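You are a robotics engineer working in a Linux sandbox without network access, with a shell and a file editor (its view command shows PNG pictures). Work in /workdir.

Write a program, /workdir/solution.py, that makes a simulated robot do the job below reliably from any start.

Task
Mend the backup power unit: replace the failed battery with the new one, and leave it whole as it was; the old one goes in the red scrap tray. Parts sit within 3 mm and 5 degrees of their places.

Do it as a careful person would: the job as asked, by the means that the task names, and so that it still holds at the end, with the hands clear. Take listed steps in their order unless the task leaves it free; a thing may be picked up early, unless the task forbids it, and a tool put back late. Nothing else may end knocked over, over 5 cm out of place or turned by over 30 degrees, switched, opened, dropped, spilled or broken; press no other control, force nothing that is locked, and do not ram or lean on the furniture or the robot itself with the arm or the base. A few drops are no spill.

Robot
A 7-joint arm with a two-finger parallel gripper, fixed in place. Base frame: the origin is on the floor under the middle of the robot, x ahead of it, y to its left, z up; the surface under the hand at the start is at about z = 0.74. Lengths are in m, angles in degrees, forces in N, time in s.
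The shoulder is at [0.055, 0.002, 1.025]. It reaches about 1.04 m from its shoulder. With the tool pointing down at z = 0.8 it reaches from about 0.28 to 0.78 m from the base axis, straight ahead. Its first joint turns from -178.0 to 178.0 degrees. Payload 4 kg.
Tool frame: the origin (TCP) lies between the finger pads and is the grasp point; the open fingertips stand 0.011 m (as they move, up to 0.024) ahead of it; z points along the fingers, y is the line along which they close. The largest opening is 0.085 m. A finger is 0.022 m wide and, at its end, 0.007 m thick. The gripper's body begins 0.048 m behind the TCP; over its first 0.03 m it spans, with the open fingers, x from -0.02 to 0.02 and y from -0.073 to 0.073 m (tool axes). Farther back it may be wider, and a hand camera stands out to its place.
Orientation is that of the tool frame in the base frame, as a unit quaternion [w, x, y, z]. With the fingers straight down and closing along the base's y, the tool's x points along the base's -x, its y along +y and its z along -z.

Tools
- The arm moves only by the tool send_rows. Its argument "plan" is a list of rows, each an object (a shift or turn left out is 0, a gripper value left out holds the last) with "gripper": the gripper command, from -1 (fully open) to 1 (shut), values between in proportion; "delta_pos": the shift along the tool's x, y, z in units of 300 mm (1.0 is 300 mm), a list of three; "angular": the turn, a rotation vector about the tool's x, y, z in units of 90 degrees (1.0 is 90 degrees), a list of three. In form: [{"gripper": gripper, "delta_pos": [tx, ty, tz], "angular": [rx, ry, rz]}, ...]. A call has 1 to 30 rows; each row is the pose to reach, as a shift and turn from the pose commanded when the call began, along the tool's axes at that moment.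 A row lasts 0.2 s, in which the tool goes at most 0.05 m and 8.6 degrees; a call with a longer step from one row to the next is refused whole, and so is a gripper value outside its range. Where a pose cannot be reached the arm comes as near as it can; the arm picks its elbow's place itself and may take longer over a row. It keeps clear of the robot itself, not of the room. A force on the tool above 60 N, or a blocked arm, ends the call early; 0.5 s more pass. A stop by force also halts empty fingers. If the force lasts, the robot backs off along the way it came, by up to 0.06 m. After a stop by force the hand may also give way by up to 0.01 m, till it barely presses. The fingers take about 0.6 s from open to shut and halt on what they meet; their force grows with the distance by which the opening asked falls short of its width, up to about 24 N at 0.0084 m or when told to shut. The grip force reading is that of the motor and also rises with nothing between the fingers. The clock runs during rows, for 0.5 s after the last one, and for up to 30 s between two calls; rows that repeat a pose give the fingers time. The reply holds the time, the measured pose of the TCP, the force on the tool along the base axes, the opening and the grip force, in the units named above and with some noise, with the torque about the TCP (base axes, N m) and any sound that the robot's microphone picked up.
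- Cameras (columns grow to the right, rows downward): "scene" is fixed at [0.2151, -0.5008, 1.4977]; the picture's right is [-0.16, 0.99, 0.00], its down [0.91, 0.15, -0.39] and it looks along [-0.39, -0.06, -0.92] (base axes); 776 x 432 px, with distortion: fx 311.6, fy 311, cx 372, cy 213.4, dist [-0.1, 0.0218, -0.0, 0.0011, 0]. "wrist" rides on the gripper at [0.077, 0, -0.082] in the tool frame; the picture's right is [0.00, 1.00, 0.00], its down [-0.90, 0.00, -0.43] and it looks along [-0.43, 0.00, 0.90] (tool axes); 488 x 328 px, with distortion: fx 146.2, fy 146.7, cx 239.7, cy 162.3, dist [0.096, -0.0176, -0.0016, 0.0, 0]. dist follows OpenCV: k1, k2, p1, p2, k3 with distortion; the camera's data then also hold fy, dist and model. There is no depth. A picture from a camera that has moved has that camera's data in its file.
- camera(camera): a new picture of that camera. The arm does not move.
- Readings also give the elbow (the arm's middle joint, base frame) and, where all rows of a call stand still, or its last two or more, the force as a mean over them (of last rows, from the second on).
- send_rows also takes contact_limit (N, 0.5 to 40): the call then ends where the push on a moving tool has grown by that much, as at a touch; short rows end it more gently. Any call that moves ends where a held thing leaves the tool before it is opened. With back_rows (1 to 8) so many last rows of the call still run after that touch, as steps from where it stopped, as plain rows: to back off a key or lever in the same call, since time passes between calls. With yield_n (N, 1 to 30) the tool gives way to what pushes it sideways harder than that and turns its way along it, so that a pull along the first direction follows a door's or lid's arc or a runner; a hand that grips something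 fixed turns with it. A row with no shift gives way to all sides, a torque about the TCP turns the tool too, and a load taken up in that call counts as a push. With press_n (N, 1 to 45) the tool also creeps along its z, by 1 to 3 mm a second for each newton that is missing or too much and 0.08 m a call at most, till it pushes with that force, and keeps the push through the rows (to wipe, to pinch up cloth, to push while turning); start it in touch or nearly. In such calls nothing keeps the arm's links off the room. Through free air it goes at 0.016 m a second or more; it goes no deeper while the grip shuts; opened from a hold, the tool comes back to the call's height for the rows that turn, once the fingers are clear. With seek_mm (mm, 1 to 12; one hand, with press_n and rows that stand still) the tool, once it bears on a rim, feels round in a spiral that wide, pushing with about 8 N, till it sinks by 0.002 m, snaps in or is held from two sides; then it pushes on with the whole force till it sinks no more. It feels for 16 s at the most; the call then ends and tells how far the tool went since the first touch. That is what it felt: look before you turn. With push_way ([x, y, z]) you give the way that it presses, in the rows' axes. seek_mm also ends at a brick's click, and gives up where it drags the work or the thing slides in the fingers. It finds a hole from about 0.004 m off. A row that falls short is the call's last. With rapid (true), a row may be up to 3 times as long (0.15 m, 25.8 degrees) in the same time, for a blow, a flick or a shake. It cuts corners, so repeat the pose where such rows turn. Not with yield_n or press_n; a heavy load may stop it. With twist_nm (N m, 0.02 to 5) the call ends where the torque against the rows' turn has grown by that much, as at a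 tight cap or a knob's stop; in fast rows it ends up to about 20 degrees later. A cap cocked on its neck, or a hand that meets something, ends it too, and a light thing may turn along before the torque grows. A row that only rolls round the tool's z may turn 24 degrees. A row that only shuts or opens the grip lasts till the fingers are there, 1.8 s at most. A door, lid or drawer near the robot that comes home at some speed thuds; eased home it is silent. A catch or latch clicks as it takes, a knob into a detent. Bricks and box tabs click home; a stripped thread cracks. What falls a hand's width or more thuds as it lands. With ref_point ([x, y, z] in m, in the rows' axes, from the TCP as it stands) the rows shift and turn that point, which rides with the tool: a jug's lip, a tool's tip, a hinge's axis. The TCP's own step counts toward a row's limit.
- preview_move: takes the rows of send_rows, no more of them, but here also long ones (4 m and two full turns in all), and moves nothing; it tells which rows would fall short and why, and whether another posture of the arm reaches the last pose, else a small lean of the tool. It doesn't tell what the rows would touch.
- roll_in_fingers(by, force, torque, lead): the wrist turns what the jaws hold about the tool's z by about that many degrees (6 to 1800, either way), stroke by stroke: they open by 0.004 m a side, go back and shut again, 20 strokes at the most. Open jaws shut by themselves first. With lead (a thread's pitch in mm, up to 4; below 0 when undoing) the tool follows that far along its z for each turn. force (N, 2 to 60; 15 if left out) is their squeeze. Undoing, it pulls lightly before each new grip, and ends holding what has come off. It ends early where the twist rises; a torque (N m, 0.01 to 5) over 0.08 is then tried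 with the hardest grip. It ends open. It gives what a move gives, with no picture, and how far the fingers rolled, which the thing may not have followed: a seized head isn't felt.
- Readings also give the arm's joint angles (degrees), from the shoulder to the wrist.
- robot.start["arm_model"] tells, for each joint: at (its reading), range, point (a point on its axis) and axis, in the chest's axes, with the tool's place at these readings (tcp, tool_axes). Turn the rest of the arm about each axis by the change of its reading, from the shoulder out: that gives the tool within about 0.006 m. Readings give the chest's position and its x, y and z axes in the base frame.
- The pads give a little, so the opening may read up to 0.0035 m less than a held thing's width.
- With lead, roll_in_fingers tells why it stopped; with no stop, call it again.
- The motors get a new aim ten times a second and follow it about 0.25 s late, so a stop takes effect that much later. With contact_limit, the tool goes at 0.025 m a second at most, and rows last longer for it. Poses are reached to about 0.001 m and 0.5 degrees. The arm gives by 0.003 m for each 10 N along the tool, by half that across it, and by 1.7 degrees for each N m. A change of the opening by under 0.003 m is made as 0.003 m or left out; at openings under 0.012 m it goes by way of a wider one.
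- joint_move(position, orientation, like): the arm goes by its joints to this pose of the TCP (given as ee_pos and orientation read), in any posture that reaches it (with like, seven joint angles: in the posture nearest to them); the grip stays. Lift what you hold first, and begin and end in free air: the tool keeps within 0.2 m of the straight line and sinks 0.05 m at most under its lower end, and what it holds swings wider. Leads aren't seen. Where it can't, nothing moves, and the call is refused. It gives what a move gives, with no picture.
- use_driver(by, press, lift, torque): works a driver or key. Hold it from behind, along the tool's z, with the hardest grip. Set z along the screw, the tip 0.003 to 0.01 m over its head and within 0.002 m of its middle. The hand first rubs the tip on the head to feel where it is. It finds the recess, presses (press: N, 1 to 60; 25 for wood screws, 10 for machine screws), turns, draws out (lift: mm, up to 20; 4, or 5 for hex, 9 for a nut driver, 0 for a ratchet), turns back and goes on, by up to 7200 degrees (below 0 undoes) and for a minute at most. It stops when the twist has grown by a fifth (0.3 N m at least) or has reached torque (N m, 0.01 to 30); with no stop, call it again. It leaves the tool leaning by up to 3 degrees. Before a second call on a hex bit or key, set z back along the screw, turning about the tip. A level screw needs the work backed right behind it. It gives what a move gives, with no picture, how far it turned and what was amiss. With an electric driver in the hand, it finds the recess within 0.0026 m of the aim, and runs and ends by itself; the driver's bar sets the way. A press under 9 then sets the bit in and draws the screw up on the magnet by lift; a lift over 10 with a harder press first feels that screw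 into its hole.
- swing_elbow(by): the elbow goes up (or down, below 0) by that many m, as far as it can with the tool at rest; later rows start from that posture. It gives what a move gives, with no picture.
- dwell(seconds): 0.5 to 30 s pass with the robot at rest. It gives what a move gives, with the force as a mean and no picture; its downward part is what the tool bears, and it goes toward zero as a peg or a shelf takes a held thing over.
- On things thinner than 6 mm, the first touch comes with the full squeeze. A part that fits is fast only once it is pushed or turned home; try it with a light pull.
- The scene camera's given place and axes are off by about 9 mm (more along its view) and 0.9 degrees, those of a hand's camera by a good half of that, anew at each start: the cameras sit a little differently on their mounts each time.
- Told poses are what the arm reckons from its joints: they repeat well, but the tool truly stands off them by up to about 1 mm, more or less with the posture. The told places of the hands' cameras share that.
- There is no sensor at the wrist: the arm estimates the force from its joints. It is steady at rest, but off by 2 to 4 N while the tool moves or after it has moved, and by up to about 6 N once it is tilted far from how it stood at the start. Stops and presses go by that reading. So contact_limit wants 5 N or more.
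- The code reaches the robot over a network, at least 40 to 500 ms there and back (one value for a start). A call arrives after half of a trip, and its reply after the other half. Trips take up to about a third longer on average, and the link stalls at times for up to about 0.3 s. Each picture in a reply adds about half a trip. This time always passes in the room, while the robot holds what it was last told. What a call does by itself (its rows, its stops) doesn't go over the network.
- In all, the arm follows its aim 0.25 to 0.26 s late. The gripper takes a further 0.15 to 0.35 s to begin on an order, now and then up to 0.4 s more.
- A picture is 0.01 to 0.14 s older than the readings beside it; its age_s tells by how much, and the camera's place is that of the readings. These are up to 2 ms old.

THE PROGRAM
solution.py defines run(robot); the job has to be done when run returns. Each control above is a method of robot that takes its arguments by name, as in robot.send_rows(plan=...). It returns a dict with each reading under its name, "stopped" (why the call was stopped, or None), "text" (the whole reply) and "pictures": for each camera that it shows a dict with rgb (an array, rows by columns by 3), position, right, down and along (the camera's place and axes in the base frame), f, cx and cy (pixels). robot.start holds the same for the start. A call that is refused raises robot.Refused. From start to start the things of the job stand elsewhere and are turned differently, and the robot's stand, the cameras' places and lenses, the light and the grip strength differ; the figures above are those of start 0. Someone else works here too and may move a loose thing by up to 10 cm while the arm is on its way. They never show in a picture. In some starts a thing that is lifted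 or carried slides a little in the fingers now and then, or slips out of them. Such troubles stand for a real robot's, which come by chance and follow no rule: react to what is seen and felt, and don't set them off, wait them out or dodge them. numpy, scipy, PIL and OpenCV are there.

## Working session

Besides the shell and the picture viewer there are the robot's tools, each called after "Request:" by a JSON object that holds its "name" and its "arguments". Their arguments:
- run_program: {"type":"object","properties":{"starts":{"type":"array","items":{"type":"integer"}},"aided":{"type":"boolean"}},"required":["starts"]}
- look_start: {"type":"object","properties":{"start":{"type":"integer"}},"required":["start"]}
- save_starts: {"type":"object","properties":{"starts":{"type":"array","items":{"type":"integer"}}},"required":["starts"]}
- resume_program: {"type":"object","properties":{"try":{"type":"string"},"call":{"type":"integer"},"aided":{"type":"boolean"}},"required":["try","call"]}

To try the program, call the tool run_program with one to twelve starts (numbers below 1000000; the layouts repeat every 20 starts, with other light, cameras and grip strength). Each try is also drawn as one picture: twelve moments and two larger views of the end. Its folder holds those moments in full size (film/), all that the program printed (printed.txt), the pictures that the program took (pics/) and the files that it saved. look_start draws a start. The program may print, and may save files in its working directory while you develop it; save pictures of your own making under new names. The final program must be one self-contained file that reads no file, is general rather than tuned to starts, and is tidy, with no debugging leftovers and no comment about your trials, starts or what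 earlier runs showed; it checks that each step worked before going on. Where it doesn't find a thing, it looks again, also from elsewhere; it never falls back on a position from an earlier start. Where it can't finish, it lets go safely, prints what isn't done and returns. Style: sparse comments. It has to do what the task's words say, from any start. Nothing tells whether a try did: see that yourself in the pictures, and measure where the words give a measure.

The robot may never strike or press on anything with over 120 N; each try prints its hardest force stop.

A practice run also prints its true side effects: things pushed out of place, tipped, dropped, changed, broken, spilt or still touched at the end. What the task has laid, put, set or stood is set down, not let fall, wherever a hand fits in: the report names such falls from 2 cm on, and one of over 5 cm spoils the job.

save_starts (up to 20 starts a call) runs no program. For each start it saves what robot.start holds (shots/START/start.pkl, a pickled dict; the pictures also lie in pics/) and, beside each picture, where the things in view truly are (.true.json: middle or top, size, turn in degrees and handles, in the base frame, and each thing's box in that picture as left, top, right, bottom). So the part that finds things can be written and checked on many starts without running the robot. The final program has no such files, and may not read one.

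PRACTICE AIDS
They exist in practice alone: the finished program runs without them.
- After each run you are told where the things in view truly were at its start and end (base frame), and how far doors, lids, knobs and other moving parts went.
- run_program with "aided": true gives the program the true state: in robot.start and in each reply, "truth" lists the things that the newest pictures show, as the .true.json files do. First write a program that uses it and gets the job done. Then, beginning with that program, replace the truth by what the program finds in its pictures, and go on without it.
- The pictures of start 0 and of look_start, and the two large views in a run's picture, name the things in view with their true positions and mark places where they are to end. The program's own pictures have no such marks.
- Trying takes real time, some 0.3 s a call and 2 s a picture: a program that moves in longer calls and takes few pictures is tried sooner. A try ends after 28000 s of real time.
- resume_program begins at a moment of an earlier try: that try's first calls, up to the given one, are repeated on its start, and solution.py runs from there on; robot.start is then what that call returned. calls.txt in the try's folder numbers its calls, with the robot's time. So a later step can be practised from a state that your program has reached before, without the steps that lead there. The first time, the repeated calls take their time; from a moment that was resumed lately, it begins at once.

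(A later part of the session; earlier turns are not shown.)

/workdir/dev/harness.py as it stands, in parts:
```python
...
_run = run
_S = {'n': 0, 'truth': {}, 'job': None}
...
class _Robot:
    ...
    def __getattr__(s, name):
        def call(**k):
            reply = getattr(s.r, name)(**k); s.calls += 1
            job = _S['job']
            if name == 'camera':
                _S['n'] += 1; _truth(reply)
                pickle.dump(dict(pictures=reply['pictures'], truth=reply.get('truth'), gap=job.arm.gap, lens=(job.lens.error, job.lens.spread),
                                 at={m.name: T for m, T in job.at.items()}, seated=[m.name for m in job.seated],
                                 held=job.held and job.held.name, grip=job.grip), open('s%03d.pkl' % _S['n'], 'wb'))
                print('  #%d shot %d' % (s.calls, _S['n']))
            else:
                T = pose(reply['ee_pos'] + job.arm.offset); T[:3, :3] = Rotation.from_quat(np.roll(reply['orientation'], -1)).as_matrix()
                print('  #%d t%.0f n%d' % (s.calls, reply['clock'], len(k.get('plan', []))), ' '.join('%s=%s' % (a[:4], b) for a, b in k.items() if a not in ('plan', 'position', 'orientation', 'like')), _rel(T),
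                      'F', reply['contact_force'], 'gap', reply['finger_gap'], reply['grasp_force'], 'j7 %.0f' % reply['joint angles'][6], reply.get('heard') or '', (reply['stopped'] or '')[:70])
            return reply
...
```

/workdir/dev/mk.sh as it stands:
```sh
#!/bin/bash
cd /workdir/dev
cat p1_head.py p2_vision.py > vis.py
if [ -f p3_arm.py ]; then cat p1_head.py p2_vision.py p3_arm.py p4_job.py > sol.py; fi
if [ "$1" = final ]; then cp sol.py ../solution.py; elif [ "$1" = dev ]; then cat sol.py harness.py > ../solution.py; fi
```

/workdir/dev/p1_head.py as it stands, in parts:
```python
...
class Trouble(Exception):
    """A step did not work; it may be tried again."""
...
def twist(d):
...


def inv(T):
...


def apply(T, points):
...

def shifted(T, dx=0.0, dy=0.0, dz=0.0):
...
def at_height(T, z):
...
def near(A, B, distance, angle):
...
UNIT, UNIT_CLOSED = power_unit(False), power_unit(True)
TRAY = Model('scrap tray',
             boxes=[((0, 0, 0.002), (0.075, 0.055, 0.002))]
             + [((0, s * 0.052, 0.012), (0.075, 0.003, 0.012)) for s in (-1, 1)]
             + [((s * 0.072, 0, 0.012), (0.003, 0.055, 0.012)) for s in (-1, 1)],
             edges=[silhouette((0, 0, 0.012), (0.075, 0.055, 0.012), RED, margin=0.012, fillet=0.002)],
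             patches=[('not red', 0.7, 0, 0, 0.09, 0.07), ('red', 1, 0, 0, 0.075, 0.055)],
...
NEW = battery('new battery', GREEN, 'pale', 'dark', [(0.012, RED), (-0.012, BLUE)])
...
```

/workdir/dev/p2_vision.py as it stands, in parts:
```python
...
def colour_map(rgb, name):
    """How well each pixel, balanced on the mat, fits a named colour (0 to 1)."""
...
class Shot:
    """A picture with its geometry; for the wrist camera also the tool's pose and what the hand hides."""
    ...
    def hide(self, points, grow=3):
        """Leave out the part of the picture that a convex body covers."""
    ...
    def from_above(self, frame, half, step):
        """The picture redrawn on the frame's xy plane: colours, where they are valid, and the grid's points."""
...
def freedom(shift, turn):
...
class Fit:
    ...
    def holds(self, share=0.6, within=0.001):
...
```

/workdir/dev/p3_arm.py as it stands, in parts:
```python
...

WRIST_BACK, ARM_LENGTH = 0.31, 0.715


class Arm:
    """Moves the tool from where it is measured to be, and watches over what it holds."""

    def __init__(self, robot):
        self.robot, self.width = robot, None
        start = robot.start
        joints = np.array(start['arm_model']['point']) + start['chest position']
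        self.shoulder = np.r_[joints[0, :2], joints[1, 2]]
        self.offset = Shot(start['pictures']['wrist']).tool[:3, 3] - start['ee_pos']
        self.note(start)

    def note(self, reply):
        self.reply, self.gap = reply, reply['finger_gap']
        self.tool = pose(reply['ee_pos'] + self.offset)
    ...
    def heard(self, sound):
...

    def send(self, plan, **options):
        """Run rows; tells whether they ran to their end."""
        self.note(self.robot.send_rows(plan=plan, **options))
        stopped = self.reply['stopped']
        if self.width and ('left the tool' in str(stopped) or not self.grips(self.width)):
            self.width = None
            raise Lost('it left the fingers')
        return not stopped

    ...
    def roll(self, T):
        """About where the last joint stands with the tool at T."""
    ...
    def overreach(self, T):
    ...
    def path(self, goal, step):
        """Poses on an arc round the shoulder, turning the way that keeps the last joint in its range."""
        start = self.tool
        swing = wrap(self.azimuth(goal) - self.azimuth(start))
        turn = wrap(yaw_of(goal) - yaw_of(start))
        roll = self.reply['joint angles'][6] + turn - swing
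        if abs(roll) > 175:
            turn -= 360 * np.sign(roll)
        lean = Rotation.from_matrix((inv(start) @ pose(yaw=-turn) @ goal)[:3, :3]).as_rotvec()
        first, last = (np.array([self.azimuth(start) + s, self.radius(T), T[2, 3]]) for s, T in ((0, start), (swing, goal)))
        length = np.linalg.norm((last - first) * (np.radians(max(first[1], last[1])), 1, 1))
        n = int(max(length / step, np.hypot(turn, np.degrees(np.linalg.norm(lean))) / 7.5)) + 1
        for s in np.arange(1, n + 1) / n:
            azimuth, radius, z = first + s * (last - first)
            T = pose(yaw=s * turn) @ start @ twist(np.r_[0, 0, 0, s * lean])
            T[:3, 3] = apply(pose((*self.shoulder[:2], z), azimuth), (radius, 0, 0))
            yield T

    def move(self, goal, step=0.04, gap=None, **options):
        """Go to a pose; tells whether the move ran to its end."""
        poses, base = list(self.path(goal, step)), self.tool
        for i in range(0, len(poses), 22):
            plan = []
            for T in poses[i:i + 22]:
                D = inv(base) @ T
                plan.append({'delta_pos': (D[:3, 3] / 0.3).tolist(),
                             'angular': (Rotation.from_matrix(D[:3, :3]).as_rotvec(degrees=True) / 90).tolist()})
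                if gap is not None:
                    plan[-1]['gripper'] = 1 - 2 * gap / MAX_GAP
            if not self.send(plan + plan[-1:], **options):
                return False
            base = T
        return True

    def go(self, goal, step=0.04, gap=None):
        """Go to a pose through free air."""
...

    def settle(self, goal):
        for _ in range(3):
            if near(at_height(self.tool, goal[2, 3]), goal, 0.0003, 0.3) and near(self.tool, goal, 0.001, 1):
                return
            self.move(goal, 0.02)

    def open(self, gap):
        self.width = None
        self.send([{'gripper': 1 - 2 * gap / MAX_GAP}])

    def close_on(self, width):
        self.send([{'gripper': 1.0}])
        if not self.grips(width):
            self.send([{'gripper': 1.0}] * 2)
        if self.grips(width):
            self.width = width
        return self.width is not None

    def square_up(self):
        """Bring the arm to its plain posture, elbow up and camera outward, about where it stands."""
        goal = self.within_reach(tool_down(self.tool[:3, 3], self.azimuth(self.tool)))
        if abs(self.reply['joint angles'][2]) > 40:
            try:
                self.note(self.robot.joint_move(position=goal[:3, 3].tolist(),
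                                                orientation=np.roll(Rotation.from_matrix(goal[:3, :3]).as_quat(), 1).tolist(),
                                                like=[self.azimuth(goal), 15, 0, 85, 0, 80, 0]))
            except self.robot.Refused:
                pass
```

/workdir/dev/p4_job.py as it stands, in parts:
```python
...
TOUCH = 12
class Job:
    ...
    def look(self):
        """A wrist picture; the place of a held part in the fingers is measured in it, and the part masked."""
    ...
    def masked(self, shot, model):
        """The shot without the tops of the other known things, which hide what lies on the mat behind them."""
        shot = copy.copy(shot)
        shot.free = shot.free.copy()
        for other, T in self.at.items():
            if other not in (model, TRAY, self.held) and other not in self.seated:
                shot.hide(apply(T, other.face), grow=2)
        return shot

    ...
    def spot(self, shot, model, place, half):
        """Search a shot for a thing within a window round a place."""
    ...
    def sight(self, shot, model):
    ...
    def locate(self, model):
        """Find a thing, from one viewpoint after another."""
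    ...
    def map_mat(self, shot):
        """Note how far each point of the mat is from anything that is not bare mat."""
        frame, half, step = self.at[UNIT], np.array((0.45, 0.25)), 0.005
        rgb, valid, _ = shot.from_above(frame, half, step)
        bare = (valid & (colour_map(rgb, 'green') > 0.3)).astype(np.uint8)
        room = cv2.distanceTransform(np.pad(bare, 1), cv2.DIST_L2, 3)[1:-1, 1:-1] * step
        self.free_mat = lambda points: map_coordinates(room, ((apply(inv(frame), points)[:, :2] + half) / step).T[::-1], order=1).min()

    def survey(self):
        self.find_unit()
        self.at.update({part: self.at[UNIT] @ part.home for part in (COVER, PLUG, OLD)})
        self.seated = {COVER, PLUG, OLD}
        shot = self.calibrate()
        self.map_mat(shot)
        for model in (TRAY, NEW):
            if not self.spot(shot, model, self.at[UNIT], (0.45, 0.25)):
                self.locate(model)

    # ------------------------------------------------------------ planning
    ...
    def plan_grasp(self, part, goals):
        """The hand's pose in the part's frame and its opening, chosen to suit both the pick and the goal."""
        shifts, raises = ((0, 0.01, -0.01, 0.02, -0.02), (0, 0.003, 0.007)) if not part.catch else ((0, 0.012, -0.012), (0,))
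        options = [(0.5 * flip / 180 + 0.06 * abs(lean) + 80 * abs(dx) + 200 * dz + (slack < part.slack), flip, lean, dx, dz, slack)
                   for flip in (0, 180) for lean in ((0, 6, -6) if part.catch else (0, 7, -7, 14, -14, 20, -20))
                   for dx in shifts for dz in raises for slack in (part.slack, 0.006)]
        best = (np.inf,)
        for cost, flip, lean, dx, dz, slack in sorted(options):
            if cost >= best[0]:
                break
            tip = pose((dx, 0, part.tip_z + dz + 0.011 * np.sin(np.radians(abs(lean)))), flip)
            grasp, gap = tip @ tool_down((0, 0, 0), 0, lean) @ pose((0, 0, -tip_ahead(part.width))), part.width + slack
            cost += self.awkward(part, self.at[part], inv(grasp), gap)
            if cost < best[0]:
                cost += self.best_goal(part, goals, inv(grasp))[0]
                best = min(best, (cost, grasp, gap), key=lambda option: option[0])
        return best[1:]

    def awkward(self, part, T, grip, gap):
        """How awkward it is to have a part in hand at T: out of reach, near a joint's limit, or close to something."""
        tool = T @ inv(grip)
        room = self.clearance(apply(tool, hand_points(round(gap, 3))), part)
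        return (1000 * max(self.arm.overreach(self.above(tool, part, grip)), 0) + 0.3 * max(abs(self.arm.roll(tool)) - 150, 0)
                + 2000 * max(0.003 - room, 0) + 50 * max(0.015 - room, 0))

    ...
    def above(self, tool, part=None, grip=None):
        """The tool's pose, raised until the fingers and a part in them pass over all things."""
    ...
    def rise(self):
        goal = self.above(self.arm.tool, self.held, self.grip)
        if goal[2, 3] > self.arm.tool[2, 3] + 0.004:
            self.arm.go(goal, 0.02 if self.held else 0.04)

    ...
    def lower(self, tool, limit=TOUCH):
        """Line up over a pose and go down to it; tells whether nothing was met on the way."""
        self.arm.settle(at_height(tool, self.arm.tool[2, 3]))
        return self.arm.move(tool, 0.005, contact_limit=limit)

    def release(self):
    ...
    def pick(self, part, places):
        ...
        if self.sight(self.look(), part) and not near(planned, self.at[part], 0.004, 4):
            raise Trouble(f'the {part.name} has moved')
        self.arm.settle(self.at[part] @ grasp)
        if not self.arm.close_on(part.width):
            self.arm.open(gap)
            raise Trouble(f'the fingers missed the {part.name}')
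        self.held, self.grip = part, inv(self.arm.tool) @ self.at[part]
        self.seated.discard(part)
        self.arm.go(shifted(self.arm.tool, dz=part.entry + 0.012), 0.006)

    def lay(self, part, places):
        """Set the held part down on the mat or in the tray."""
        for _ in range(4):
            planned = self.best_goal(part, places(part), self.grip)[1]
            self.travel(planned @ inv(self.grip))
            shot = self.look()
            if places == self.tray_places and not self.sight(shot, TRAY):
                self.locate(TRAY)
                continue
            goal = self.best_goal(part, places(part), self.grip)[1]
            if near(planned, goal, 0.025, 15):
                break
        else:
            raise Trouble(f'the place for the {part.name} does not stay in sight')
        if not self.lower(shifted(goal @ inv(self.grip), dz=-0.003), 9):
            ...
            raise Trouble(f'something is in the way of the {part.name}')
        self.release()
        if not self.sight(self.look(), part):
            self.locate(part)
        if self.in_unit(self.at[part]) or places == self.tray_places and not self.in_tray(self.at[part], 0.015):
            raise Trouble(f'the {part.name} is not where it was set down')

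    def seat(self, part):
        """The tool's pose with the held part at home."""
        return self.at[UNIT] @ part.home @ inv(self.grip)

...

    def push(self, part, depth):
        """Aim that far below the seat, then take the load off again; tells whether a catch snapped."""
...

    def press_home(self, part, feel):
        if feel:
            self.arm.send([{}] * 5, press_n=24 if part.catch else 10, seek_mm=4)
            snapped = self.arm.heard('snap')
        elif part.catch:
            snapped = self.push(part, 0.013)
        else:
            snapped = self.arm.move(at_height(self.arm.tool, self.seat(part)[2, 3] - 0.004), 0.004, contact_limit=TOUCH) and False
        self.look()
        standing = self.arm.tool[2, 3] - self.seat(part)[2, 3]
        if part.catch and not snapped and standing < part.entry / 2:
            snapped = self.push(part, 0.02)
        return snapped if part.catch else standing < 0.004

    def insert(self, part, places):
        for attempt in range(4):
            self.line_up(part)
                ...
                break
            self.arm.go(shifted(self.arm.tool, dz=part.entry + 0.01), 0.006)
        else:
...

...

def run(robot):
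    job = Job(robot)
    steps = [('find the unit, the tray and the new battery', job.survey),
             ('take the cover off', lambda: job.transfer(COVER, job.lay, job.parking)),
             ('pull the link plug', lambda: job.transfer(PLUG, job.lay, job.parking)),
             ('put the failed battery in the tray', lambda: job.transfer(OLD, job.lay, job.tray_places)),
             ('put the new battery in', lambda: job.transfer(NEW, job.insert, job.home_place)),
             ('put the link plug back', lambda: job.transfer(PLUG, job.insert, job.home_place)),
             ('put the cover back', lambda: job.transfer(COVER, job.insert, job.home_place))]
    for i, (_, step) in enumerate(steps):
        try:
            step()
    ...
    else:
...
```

```bash
cd /workdir; cat runs/010_start1/printed.txt
```

```text
start cmd [0. 0. 0.] err [ 0.53  0.1  -0.39] [ 0.23  0.11 -0.  ] [-79.2, 43.5, -16.9, 71.4, 12.5, 67.1, 61.8]
noop cmd [0. 0. 0.] err [ 0.43  0.1  -0.09] [ 0.23  0.11 -0.  ] [-79.2, 43.4, -16.9, 71.5, 12.5, 67.1, 61.8]
noop cmd [0. 0. 0.] err [ 0.43  0.1  -0.09] [ 0.23  0.11 -0.  ] [-79.2, 43.4, -16.9, 71.5, 12.5, 67.1, 61.8]
noop cmd [0. 0. 0.] err [ 0.43  0.1  -0.19] [ 0.23  0.11 -0.  ] [-79.2, 43.4, -16.9, 71.5, 12.5, 67.1, 61.8]
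noop cmd [0. 0. 0.] err [ 0.43  0.1  -0.19] [ 0.23  0.11 -0.  ] [-79.2, 43.4, -16.9, 71.5, 12.5, 67.1, 61.8]
x cmd [0.2 0.  0. ] err [ 0.23  0.1  -0.19] [ 0.23  0.11 -0.  ] [-79.2, 43.4, -16.9, 71.5, 12.5, 67.1, 61.8]
x cmd [0.4 0.  0. ] err [ 0.03  0.1  -0.19] [ 0.23  0.11 -0.  ] [-79.2, 43.4, -16.9, 71.5, 12.5, 67.1, 61.8]
x cmd [0.6 0.  0. ] err [-0.17  0.1  -0.19] [ 0.23  0.11 -0.  ] [-79.2, 43.4, -16.9, 71.5, 12.5, 67.1, 61.8]
x cmd [0.8 0.  0. ] err [-0.37  0.1  -0.19] [ 0.23  0.11 -0.  ] [-79.2, 43.4, -16.9, 71.5, 12.5, 67.1, 61.8]
x cmd [1. 0. 0.] err [-0.57  0.1  -0.19] [ 0.23  0.11 -0.  ] [-79.2, 43.4, -16.9, 71.5, 12.5, 67.1, 61.8]
x cmd [1.2 0.  0. ] err [ 0.13  0.1  -0.09] [ 0.23  0.11 -0.  ] [-79.1, 43.5, -16.9, 71.3, 12.5, 67.2, 61.7]
x cmd [1.4 0.  0. ] err [-0.17  0.1  -0.09] [ 0.23  0.11 -0.  ] [-79.1, 43.5, -16.9, 71.3, 12.5, 67.2, 61.7]
x cmd [1.6 0.  0. ] err [-0.37  0.1  -0.09] [ 0.23  0.11 -0.  ] [-79.1, 43.5, -16.9, 71.3, 12.5, 67.2, 61.7]
x cmd [1.8 0.  0. ] err [-0.57  0.1  -0.09] [ 0.23  0.11 -0.  ] [-79.1, 43.5, -16.9, 71.3, 12.5, 67.2, 61.7]
x cmd [2. 0. 0.] err [-0.77  0.1  -0.09] [ 0.23  0.11 -0.  ] [-79.1, 43.5, -16.9, 71.3, 12.5, 67.2, 61.7]
x cmd [2.2 0.  0. ] err [ 0.43 -0.5  -0.09] [ 0.23  0.11 -0.  ] [-79.0, 43.6, -16.8, 71.2, 12.5, 67.2, 61.6]
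x cmd [2.4 0.  0. ] err [ 0.13 -0.5  -0.19] [ 0.23  0.11 -0.  ] [-79.0, 43.6, -16.8, 71.2, 12.5, 67.2, 61.6]
x cmd [2.6 0.  0. ] err [-0.07 -0.5  -0.19] [ 0.23  0.11 -0.  ] [-79.0, 43.6, -16.8, 71.2, 12.5, 67.2, 61.6]
x cmd [2.8 0.  0. ] err [-0.27 -0.5  -0.19] [ 0.23  0.11 -0.  ] [-79.0, 43.6, -16.8, 71.2, 12.5, 67.2, 61.6]
y cmd [2.8 0.2 0. ] err [-0.27 -0.7  -0.19] [ 0.23  0.11 -0.  ] [-79.0, 43.6, -16.8, 71.2, 12.5, 67.2, 61.6]
y cmd [2.8 0.4 0. ] err [-0.27  0.5  -0.19] [ 0.23  0.11 -0.  ] [-79.0, 43.4, -16.9, 71.5, 12.5, 67.1, 61.5]
y cmd [2.8 0.6 0. ] err [-0.27  0.2  -0.09] [ 0.23  0.11 -0.  ] [-79.0, 43.4, -16.9, 71.4, 12.5, 67.1, 61.5]
y cmd [2.8 0.8 0. ] err [-0.27  0.1  -0.19] [ 0.23  0.11 -0.  ] [-79.0, 43.4, -16.9, 71.4, 12.5, 67.1, 61.5]
y cmd [2.8 1.  0. ] err [-0.27 -0.2  -0.19] [ 0.23  0.11 -0.  ] [-79.0, 43.4, -16.9, 71.4, 12.5, 67.1, 61.5]
y cmd [2.8 1.2 0. ] err [-0.27 -0.4  -0.19] [ 0.23  0.11 -0.  ] [-79.0, 43.4, -16.9, 71.4, 12.5, 67.1, 61.5]
y cmd [2.8 1.4 0. ] err [-0.07  0.4  -0.09] [ 0.23  0.11 -0.  ] [-78.9, 43.3, -16.9, 71.7, 12.5, 67.0, 61.5]
y cmd [2.8 1.6 0. ] err [-0.07  0.1   0.01] [ 0.23  0.11 -0.  ] [-78.9, 43.3, -16.9, 71.7, 12.5, 67.0, 61.5]
y cmd [2.8 1.8 0. ] err [-0.07  0.   -0.09] [ 0.23  0.11 -0.  ] [-78.9, 43.3, -16.9, 71.7, 12.5, 67.0, 61.5]
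y cmd [2.8 2.  0. ] err [-0.07 -0.3  -0.09] [ 0.23  0.11 -0.  ] [-78.9, 43.3, -16.9, 71.7, 12.5, 67.0, 61.5]
y cmd [2.8 2.2 0. ] err [-0.07 -0.5  -0.09] [ 0.23  0.11 -0.  ] [-78.9, 43.3, -16.9, 71.7, 12.5, 67.0, 61.5]
y cmd [2.8 2.4 0. ] err [0.03 0.3  0.01] [ 0.23  0.11 -0.  ] [-78.9, 43.2, -16.9, 71.9, 12.5, 66.9, 61.4]
y cmd [2.8 2.6 0. ] err [0.03 0.1  0.11] [ 0.23  0.11 -0.  ] [-78.9, 43.2, -16.9, 71.9, 12.5, 66.9, 61.4]
y cmd [2.8 2.8 0. ] err [0.03 0.   0.01] [ 0.23  0.11 -0.  ] [-78.9, 43.2, -16.9, 71.9, 12.5, 66.9, 61.4]
bounce cmd [2.8 2.8 0. ] err [-0.27 -0.1   0.21] [ 0.23  0.11 -0.11] [-79.7, 43.4, -18.4, 71.9, 13.6, 67.0, 60.6]
bounce cmd [2.8 2.8 0. ] err [-0.17 -0.1  -0.09] [ 0.23  0.11 -0.11] [-79.7, 43.4, -18.3, 71.9, 13.6, 67.0, 60.6]
bounce cmd [2.8 2.8 0. ] err [-0.27  0.1  -0.39] [ 0.23  0.11 -0.11] [-79.6, 43.4, -18.3, 71.9, 13.5, 67.0, 60.7]
bounce cmd [2.8 2.8 0. ] err [-0.37  0.3   0.01] [ 0.23  0.11 -0.11] [-79.6, 43.4, -18.2, 72.0, 13.5, 67.0, 60.7]
bounce cmd [2.8 2.8 0. ] err [-0.27  0.2  -0.19] [ 0.34  0.11 -0.  ] [-79.6, 43.4, -18.1, 71.9, 13.4, 67.0, 60.7]
bounce cmd [2.8 2.8 0. ] err [-0.37  0.4  -0.09] [ 0.23  0.11 -0.11] [-79.5, 43.3, -18.1, 72.0, 13.4, 67.0, 60.8]
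bounce x cmd [3.1 2.8 0. ] err [-0.07  0.1   0.21] [ 0.23  0.11 -0.11] [-79.4, 43.4, -18.0, 71.9, 13.3, 67.1, 60.8]
bounce x cmd [3.4 2.8 0. ] err [-0.17  0.1  -0.09] [ 0.23  0.11 -0.  ] [-79.4, 43.4, -17.9, 71.9, 13.3, 67.0, 60.8]
bounce x cmd [3.7 2.8 0. ] err [ 0.53  0.   -0.19] [ 0.23  0.11 -0.  ] [-79.3, 43.4, -17.9, 71.8, 13.2, 67.0, 60.8]
bounce x cmd [4.  2.8 0. ] err [0.33 0.1  0.01] [ 0.23  0.11 -0.  ] [-79.2, 43.4, -17.8, 71.8, 13.2, 67.1, 60.8]
bounce x cmd [4.3 2.8 0. ] err [ 0.23  0.   -0.49] [ 0.34  0.11 -0.  ] [-79.2, 43.4, -17.7, 71.8, 13.1, 67.0, 60.8]
bounce x cmd [4.6 2.8 0. ] err [ 0.03  0.2  -0.29] [ 0.23  0.11 -0.  ] [-79.1, 43.4, -17.7, 71.8, 13.1, 67.0, 60.8]
bounce y cmd [4.6 3.1 0. ] err [ 0.13 -0.1  -0.09] [ 0.23  0.11 -0.  ] [-79.1, 43.4, -17.6, 71.8, 13.0, 67.0, 60.8]
bounce y cmd [4.6 3.4 0. ] err [0.23 0.1  0.01] [ 0.23  0.11 -0.  ] [-79.0, 43.3, -17.5, 71.9, 13.0, 67.0, 60.8]
bounce y cmd [4.6 3.7 0. ] err [ 0.33  0.2  -0.09] [ 0.34  0.11 -0.  ] [-79.0, 43.3, -17.5, 72.0, 12.9, 66.9, 60.8]
bounce y cmd [4.6 4.  0. ] err [ 0.13  0.4  -0.69] [ 0.23  0.11 -0.  ] [-79.0, 43.2, -17.4, 72.1, 12.9, 66.8, 60.8]
bounce y cmd [4.6 4.3 0. ] err [ 0.23  0.3  -0.39] [ 0.23  0.11 -0.  ] [-78.9, 43.2, -17.3, 72.1, 12.8, 66.8, 60.9]
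bounce y cmd [4.6 4.6 0. ] err [0.63 0.2  0.01] [ 0.23  0.11 -0.  ] [-78.9, 43.1, -17.3, 72.2, 12.8, 66.8, 60.9]
z cmd [ 4.6  4.6 -1. ] err [ 0.53  0.1  -0.19] [ 0.23  0.11 -0.  ] [-78.9, 43.2, -17.3, 72.2, 12.8, 66.7, 60.9]
z cmd [ 4.6  4.6 -2. ] err [ 0.53  0.2  -0.19] [ 0.23  0.11 -0.  ] [-78.9, 43.3, -17.3, 72.3, 12.8, 66.5, 60.9]
z cmd [ 4.6  4.6 -3. ] err [0.43 0.1  0.01] [ 0.23  0.11 -0.  ] [-78.9, 43.3, -17.2, 72.4, 12.8, 66.4, 60.8]
z cmd [ 4.6  4.6 -4. ] err [ 0.43  0.3  -0.39] [ 0.23  0.11 -0.  ] [-78.9, 43.4, -17.2, 72.5, 12.8, 66.2, 60.8]
z cmd [ 4.6  4.6 -5. ] err [ 0.43  0.5  -0.19] [ 0.23  0.11 -0.  ] [-78.9, 43.4, -17.2, 72.6, 12.8, 66.0, 60.8]
z cmd [ 4.6  4.6 -6. ] err [ 0.53  0.4  -0.49] [ 0.23  0.11 -0.  ] [-78.9, 43.5, -17.2, 72.7, 12.9, 65.9, 60.8]
z cmd [ 4.6  4.6 -7. ] err [ 0.53  0.4  -0.49] [ 0.23  0.11 -0.  ] [-78.8, 43.5, -17.2, 72.8, 12.9, 65.7, 60.8]
z cmd [ 4.6  4.6 -8. ] err [0.53 0.4  0.51] [ 0.23  0.11 -0.  ] [-78.8, 43.5, -17.2, 72.8, 12.9, 65.7, 60.8]
z cmd [ 4.6  4.6 -9. ] err [-0.57  0.5   0.01] [ 0.34  0.11 -0.11] [-78.9, 43.6, -17.1, 73.0, 12.9, 65.5, 60.8]
z cmd [  4.6   4.6 -10. ] err [ 0.13  0.2  -0.19] [ 0.23  0.11 -0.  ] [-78.9, 43.7, -17.1, 73.0, 12.9, 65.4, 60.8]
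z cmd [  4.6   4.6 -11. ] err [-0.27  0.2  -0.09] [ 0.23  0.11 -0.11] [-78.9, 43.7, -17.1, 73.2, 12.9, 65.2, 60.8]
z cmd [  4.6   4.6 -12. ] err [-0.17  0.4  -0.29] [ 0.23  0.11 -0.11] [-78.9, 43.8, -17.1, 73.3, 12.9, 65.1, 60.7]
zz cmd [  4.6   4.6 -21. ] err [-0.07  0.   -0.29] [ 0.23  0.11 -0.11] [-78.8, 44.4, -16.9, 73.8, 13.1, 63.9, 60.6]
  up cmd [  4.6   4.6 -12. ] err [-0.27  0.2  -0.09] [ 0.23  0.11 -0.  ] [-78.8, 43.8, -17.0, 73.2, 12.9, 65.0, 60.8]
zz cmd [  4.6   4.6 -21. ] err [ 0.13 -0.3  -0.59] [ 0.34  0.11 -0.11] [-78.8, 44.5, -16.8, 73.8, 13.0, 63.9, 60.7]
  up cmd [  4.6   4.6 -12. ] err [ 0.23  0.2  -0.29] [ 0.23  0.11 -0.  ] [-78.8, 43.8, -16.9, 73.2, 12.8, 65.0, 60.8]
zz cmd [  4.6   4.6 -21. ] err [ 0.23 -0.3  -0.39] [ 0.34  0.11 -0.11] [-78.7, 44.5, -16.7, 73.8, 12.9, 63.9, 60.7]
  up cmd [  4.6   4.6 -12. ] err [-0.07 -0.3  -0.09] [ 0.23  0.11 -0.  ] [-78.7, 43.8, -16.8, 73.1, 12.7, 65.1, 60.9]
zz cmd [  4.6   4.6 -21. ] err [-0.07 -0.3  -0.09] [ 0.34  0.11 -0.11] [-78.7, 44.4, -16.6, 73.7, 12.9, 63.9, 60.8]
  up cmd [  4.6   4.6 -12. ] err [ 0.03 -0.1   0.01] [ 0.23  0.11 -0.  ] [-78.7, 43.8, -16.7, 73.2, 12.7, 65.1, 61.0]
zz cmd [  4.6   4.6 -21. ] err [-0.57 -0.1  -0.19] [ 0.34  0.11 -0.11] [-79.3, 44.5, -17.8, 73.8, 13.8, 64.0, 60.2]
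  up cmd [  4.6   4.6 -12. ] err [0.03 0.   0.11] [ 0.23  0.11 -0.  ] [-79.3, 43.9, -17.9, 73.1, 13.6, 65.2, 60.3]
zz cmd [  4.6   4.6 -21. ] err [ 0.33 -0.3  -0.39] [ 0.34  0.11 -0.  ] [-79.2, 44.6, -17.7, 73.7, 13.7, 64.0, 60.2]
  up cmd [  4.6   4.6 -12. ] err [ 0.23 -0.2   0.31] [ 0.23  0.11 -0.11] [-79.2, 43.9, -17.8, 73.1, 13.5, 65.2, 60.4]
dwell cmd [  4.6   4.6 -12. ] err [ 0.13 -0.1  -0.09] [ 0.23  0.11 -0.  ] [-79.2, 44.0, -17.8, 73.1, 13.5, 65.2, 60.4]
dwell cmd [  4.6   4.6 -12. ] err [ 0.23 -0.1  -0.09] [ 0.23  0.11 -0.  ] [-79.2, 44.0, -17.8, 73.1, 13.5, 65.2, 60.4]
dwell cmd [  4.6   4.6 -12. ] err [ 0.13 -0.1  -0.09] [ 0.23  0.11 -0.  ] [-79.2, 44.0, -17.8, 73.1, 13.5, 65.2, 60.4]
dwell cmd [  4.6   4.6 -12. ] err [ 0.13 -0.1  -0.09] [ 0.23  0.11 -0.  ] [-79.2, 44.0, -17.8, 73.1, 13.5, 65.2, 60.4]
```

```bash
cd /workdir/dev; python - <<'E'
s=open('p3_arm.py').read()
s=s.replace('''    """Moves the tool from where it is measured to be, and watches over what it holds."""
''','''    """Moves the tool, keeping track of its measured pose and its commanded one, and watches over what it holds."""
''')
s=s.replace('''        self.note(start)

''','''        self.note(start)
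        self.aim = self.tool

''')
s=s.replace('''    def send(self, plan, **options):
        """Run rows; tells whether they ran to their end."""
        self.note(self.robot.send_rows(plan=plan, **options))
        stopped = self.reply['stopped']
''','''    def send(self, plan, end=None, **options):
        """Run rows that end at a pose; tells whether they ran to their end."""
        self.note(self.robot.send_rows(plan=plan, **options))
        stopped = self.reply['stopped']
        if end is not None:
            # The joints follow with some play: small misses are averaged, large ones are taken as real.
            miss = np.r_[self.tool[:3, 3] - end[:3, 3], Rotation.from_matrix(self.tool[:3, :3] @ end[:3, :3].T).as_rotvec()]
            miss = np.where(abs(miss) < PLAY, 0.25 * miss, miss)
            self.aim = shifted(end, *miss[:3])
            self.aim[:3, :3] = twist(miss)[:3, :3] @ end[:3, :3]
''')
s=s.replace("WRIST_BACK, ARM_LENGTH = 0.31, 0.715\n","WRIST_BACK, ARM_LENGTH = 0.31, 0.715\nPLAY = freedom((0.0012, 0.0012, 0.0012), (0.8, 0.8, 0.8))\n")
s=s.replace("        start = self.tool\n        swing","        start = self.aim\n        swing")
s=s.replace('''        poses, base = list(self.path(goal, step)), self.tool
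''','''        poses = list(self.path(goal, step))
''')
s=s.replace("D = inv(base) @ T","D = inv(self.aim) @ T")
s=s.replace('''            if not self.send(plan + plan[-1:], **options):
                return False
            base = T
''','''            if not self.send(plan + plan[-1:], T, **options):
                return False
''')
a=s.index("    def settle("); b=s.index("    def open(")
s=s[:a]+'''    def settle(self, goal):
        for _ in range(2):
            if not near(self.aim, goal, 0.0004, 0.3):
                self.move(goal, 0.02)

    def push(self, z):
        """Aim at a height that lies under what the tool bears on, then take the load off; tells if a catch snapped."""
        aim = at_height(self.aim, z)
        done = self.move(aim, 0.003)
        snapped = self.heard('snap')
        if done:
            self.aim = aim
            self.move(at_height(aim, self.tool[2, 3]), 0.005)
        return snapped

    def feel_in(self, force):
        """Press down and feel round for the seat; tells if a catch snapped."""
        self.send([{}] * 5, press_n=force, seek_mm=4)
        self.aim = self.tool
        return self.heard('snap')

'''+s[b:]
s=s.replace('''            except self.robot.Refused:
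                pass
''','''                self.aim = self.tool
            except self.robot.Refused:
                pass
''')
open('p3_arm.py','w').write(s)

s=open('p4_job.py').read()
a=s.index("    def push(self, part, depth)"); b=s.index("    def insert(")
s=s[:a]+'''    def press_home(self, part, feel):
        snapped = False
        if feel:
            snapped = self.arm.feel_in(24 if part.catch else 10)
        elif part.catch:
            snapped = self.arm.push(self.seat(part)[2, 3] - 0.013)
        else:
            self.arm.move(at_height(self.arm.aim, self.seat(part)[2, 3] - 0.004), 0.004, contact_limit=TOUCH)
        if not snapped:
            self.look()
        standing = self.arm.tool[2, 3] - self.seat(part)[2, 3]
        if part.catch and not snapped and standing < part.entry / 2:
            snapped = self.arm.push(self.seat(part)[2, 3] - 0.02)
        return snapped if part.catch else standing < 0.004

'''+s[b:]
s=s.replace('''        self.release()
        shot = self.look()
        self.sight(shot, UNIT)
        self.at[part] = home = self.at[UNIT] @ part.home
        if self.sight(shot, part) and not near(self.at[part], home, 0.0025, 3):
            raise Trouble(f'the {part.name} is not at home')
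        self.seated.add(part)
''','''        self.release()
        self.seated.add(part)
        shot = self.look()
        self.sight(shot, UNIT)
        self.at[part] = home = self.at[UNIT] @ part.home
        if self.sight(shot, part) and not near(self.at[part], home, 0.0025, 3):
            self.seated.discard(part)
            raise Trouble(f'the {part.name} is not at home')
''')
s=s.replace("self.arm.go(shifted(self.arm.tool, dz=part.entry + 0.012), 0.006)","self.arm.go(shifted(self.arm.aim, dz=part.entry + 0.012), 0.006)")
s=s.replace("self.arm.go(shifted(self.arm.tool, dz=part.entry + 0.01), 0.006)","self.arm.go(shifted(self.arm.aim, dz=part.entry + 0.01), 0.006)")
s=s.replace('''        goal = self.above(self.arm.tool, self.held, self.grip)
        if goal[2, 3] > self.arm.tool[2, 3] + 0.004:''','''        goal = self.above(self.arm.aim, self.held, self.grip)
        if goal[2, 3] > self.arm.aim[2, 3] + 0.006:''')
s=s.replace("self.arm.settle(at_height(tool, self.arm.tool[2, 3]))","self.arm.settle(at_height(tool, self.arm.aim[2, 3]))")
s=s.replace('''        rgb, valid, _ = shot.from_above(frame, half, step)
        bare = (valid & (colour_map(rgb, 'green') > 0.3)).astype(np.uint8)
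''','''        rgb, valid, _ = shot.from_above(frame, half, step)
        behind = ~self.masked(shot, None).from_above(frame, half, step)[1]
        bare = (valid & (behind | (colour_map(rgb, 'green') > 0.3))).astype(np.uint8)
''')
s=s.replace("if other not in (model, TRAY, self.held) and","if other not in (model, TRAY, self.held) and")
s=s.replace('''        self.map_mat(shot)
        for model in (TRAY, NEW):
            if not self.spot(shot, model, self.at[UNIT], (0.45, 0.25)):
                self.locate(model)
''','''        self.map_mat(shot)
        for model in (TRAY, NEW):
            if not self.spot(shot, model, self.at[UNIT], (0.45, 0.25)):
                self.locate(model)
''')
s=s.replace("shot.hide(apply(T, other.face), grow=2)","shot.hide(apply(T, other.face), grow=3)")
s=s.replace('''        return (1000 * max(self.arm.overreach(self.above(tool, part, grip)), 0) + 0.3 * max(abs(self.arm.roll(tool)) - 150, 0)
                + 2000 * max(0.003 - room, 0) + 50 * max(0.015 - room, 0))''','''        return (1000 * max(self.arm.overreach(self.above(tool, part, grip)), 0) + 0.3 * max(abs(self.arm.roll(tool)) - 150, 0)
                + 2000 * max(0.003 - room, 0) + 30 * max(0.012 - room, 0))''')
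s=s.replace('''        best = (np.inf,)
        for cost, flip''','''        best = (np.inf,)
        for cost, flip''')
open('p4_job.py','w').write(s)
s=open('harness.py').read()
s=s.replace("print('  #%d shot %d' % (s.calls, _S['n']))","D = Shot(reply['pictures']['wrist']).tool\n                print('  #%d shot %d' % (s.calls, _S['n']), (D[:3, 3] - job.arm.tool[:3, 3]) * 1000, Rotation.from_matrix(D[:3, :3] @ job.arm.tool[:3, :3].T).as_rotvec(degrees=True))")
s=s.replace("def run(robot):\n    try:\n        _run(_Robot(robot))\n    except Exception:\n        traceback.print_exc(); print(traceback.format_exc())",
'''def run(robot):
    import builtins, io
    out = open('log.txt', 'w')
    def log(*a, **k):
        builtins.print(*a, file=out); out.flush()
        if a and isinstance(a[0], str) and a[0][:1] not in ' =': builtins.print(*a)
    globals()['print'] = log
    try:
        _run(_Robot(robot))
    except Exception:
        print(traceback.format_exc())''')
open('harness.py','w').write(s)
E
./mk.sh dev; python -c "import sol"
```

```text
(no output)
```

Request:
{"name": "run_program", "arguments": {"starts": [0,2,4,8,12,14], "aided": true}}

```text
start 0: the program ran to its end; ended at 195 s after 112 calls; force stops 0; side effects: none; picture: runs/011_start0/film.png
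truly, at the start (base frame, m): new battery middle [-0.012, -0.455, 0.772], turned 95.0 degrees; battery cover middle [0.099, -0.535, 0.83], turned -180.0 degrees; red scrap tray top [0.352, -0.535, 0.75], turned 0.0 degrees
truly, at the end (base frame, m): battery cover middle [0.099, -0.535, 0.83], turned -180.0 degrees; failed battery middle [0.352, -0.534, 0.776], turned 180.0 degrees; red scrap tray top [0.352, -0.535, 0.75], turned 0.0 degrees; backup power unit middle [0.137, -0.535, 0.784], turned -180.0 degrees; green job board middle [0.12, -0.495, 0.743], turned -180.0 degrees; red scrap tray middle [0.352, -0.535, 0.758], turned 180.0 degrees; backup power leaflet middle [0.183, -0.848, 0.873], turned 173.0 degrees
The battery is replaced and the unit is whole again.

start 2: the program ran to its end; ended at 256 s after 169 calls; force stops 0; side effects: none; picture: runs/011_start2/film.png
truly, at the start (base frame, m): new battery middle [0.243, -0.381, 0.772], turned 25.0 degrees; battery cover middle [0.448, -0.308, 0.83], turned -135.0 degrees; red scrap tray top [0.627, -0.129, 0.75], turned 45.0 degrees; red scrap tray middle [0.627, -0.129, 0.758], turned -135.0 degrees
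truly, at the end (base frame, m): new battery middle [0.448, -0.309, 0.778], turned -135.0 degrees; battery link plug middle [0.489, -0.072, 0.757], turned -130.0 degrees; battery cover middle [0.352, -0.213, 0.76], turned -135.0 degrees; failed battery middle [0.626, -0.129, 0.776], turned -135.0 degrees; red scrap tray top [0.627, -0.129, 0.75], turned 45.0 degrees; red scrap tray middle [0.627, -0.129, 0.758], turned -135.0 degrees; backup power unit middle [0.476, -0.281, 0.784], turned -135.0 degrees; green job board middle [0.435, -0.265, 0.743], turned -135.0 degrees; backup power leaflet middle [0.692, -0.414, 0.873], turned -139.0 degrees
Trying again: the fingers missed the link plug.
Trying again: the fingers missed the link plug.
Trying again: the fingers missed the link plug.
Trying again: the fingers missed the link plug.
Trying again: the fingers missed the link plug.
Trying again: the fingers missed the link plug.
Trying again: the fingers missed the link plug.
Trying again: the fingers missed the link plug.
Stopped: the link plug could not be put in its place. Not done: put the link plug back; put the cover back.

start 4: the program ran to its end; ended at 209 s after 112 calls; force stops 0; side effects: none; picture: runs/011_start4/film.png
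truly, at the start (base frame, m): new battery middle [0.046, -0.684, 0.772], turned 12.0 degrees; battery cover middle [0.249, -0.635, 0.83], turned -180.0 degrees; red scrap tray top [0.502, -0.635, 0.75], turned 0.0 degrees; green job board middle [0.27, -0.595, 0.743], turned -180.0 degrees; backup power unit middle [0.288, -0.635, 0.784], turned -180.0 degrees
truly, at the end (base frame, m): battery cover middle [0.249, -0.635, 0.83], turned -180.0 degrees; failed battery middle [0.494, -0.619, 0.776], turned -180.0 degrees; backup power unit middle [0.288, -0.635, 0.784], turned -180.0 degrees; green job board middle [0.27, -0.595, 0.743], turned -180.0 degrees; backup power leaflet middle [0.273, -0.916, 0.873], turned 168.0 degrees; red scrap tray middle [0.502, -0.635, 0.758], turned -180.0 degrees
The battery is replaced and the unit is whole again.

start 8: the program ran to its end; ended at 219 s after 127 calls; force stops 0; side effects: none; picture: runs/011_start8/film.png
truly, at the start (base frame, m): new battery middle [0.415, -0.579, 0.772], turned -66.0 degrees; battery cover middle [0.554, -0.414, 0.83], turned -135.0 degrees; red scrap tray top [0.733, -0.236, 0.75], turned 45.0 degrees; red scrap tray middle [0.733, -0.236, 0.758], turned -135.0 degrees
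truly, at the end (base frame, m): battery cover middle [0.554, -0.415, 0.83], turned -135.0 degrees; failed battery middle [0.732, -0.236, 0.776], turned -135.0 degrees; backup power unit middle [0.582, -0.387, 0.784], turned -135.0 degrees; green job board middle [0.541, -0.371, 0.743], turned -135.0 degrees; backup power leaflet middle [0.746, -0.607, 0.873], turned -138.0 degrees; red scrap tray middle [0.733, -0.236, 0.758], turned -135.0 degrees
The battery is replaced and the unit is whole again.

start 12: the program ran to its end; ended at 350 s after 248 calls; force stops 0; side effects: none; picture: runs/011_start12/film.png
truly, at the start (base frame, m): new battery middle [0.281, -0.429, 0.772], turned -142.0 degrees; battery cover middle [0.484, -0.273, 0.83], turned -135.0 degrees; red scrap tray top [0.663, -0.094, 0.75], turned 45.0 degrees; backup power unit middle [0.511, -0.246, 0.784], turned -135.0 degrees; red scrap tray middle [0.663, -0.094, 0.758], turned -135.0 degrees; green job board middle [0.47, -0.23, 0.743], turned -135.0 degrees
truly, at the end (base frame, m): new battery middle [0.484, -0.274, 0.778], turned -135.0 degrees; battery link plug middle [0.506, -0.251, 0.807], turned -135.0 degrees; battery cover middle [0.389, -0.177, 0.76], turned -135.0 degrees; failed battery middle [0.661, -0.093, 0.776], turned -135.0 degrees; red scrap tray top [0.663, -0.094, 0.75], turned 45.0 degrees; backup power unit middle [0.511, -0.246, 0.784], turned -135.0 degrees; green job board middle [0.47, -0.23, 0.743], turned -135.0 degrees; red scrap tray middle [0.663, -0.094, 0.758], turned -135.0 degrees; backup power leaflet middle [0.753, -0.415, 0.873], turned -147.0 degrees
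The link plug left the fingers.
Trying again: the link plug is not at home.
Trying again: the link plug is not at home.
Trying again: the link plug is not at home.
Trying again: the link plug is not at home.
Trying again: the link plug is not at home.
Trying again: the link plug is not at home.
Trying again: the link plug is not at home.
Trying again: the link plug is not at home.
Stopped: the link plug could not be put in its place. Not done: put the link plug back; put the cover back.

start 14: the program ran to its end; ended at 244 s after 180 calls; force stops 0; side effects: none; picture: runs/011_start14/film.png
truly, at the start (base frame, m): new battery middle [0.375, -0.424, 0.772], turned -56.0 degrees; battery cover middle [0.59, -0.308, 0.83], turned -135.0 degrees; red scrap tray top [0.769, -0.13, 0.75], turned 45.0 degrees
truly, at the end (base frame, m): battery cover middle [0.59, -0.309, 0.83], turned -135.0 degrees; failed battery middle [0.768, -0.129, 0.776], turned -135.0 degrees; red scrap tray top [0.769, -0.13, 0.75], turned 45.0 degrees; backup power unit middle [0.617, -0.281, 0.784], turned -135.0 degrees; green job board middle [0.576, -0.265, 0.743], turned -135.0 degrees; backup power leaflet middle [0.838, -0.478, 0.873], turned -131.0 degrees; red scrap tray middle [0.769, -0.13, 0.758], turned -135.0 degrees
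Trying again: the link plug is not at home.
Trying again: the link plug is not at home.
Trying again: the link plug is not at home.
Trying again: the link plug is not at home.
The battery is replaced and the unit is whole again.
```

```bash
cd /workdir; ls runs
```

```text
002_start1
003_start1
004_start1
005_start1
006_start6
007_start6
008_start3
009_start1
010_start1
011_start0
011_start12
011_start14
011_start2
011_start4
011_start8
```

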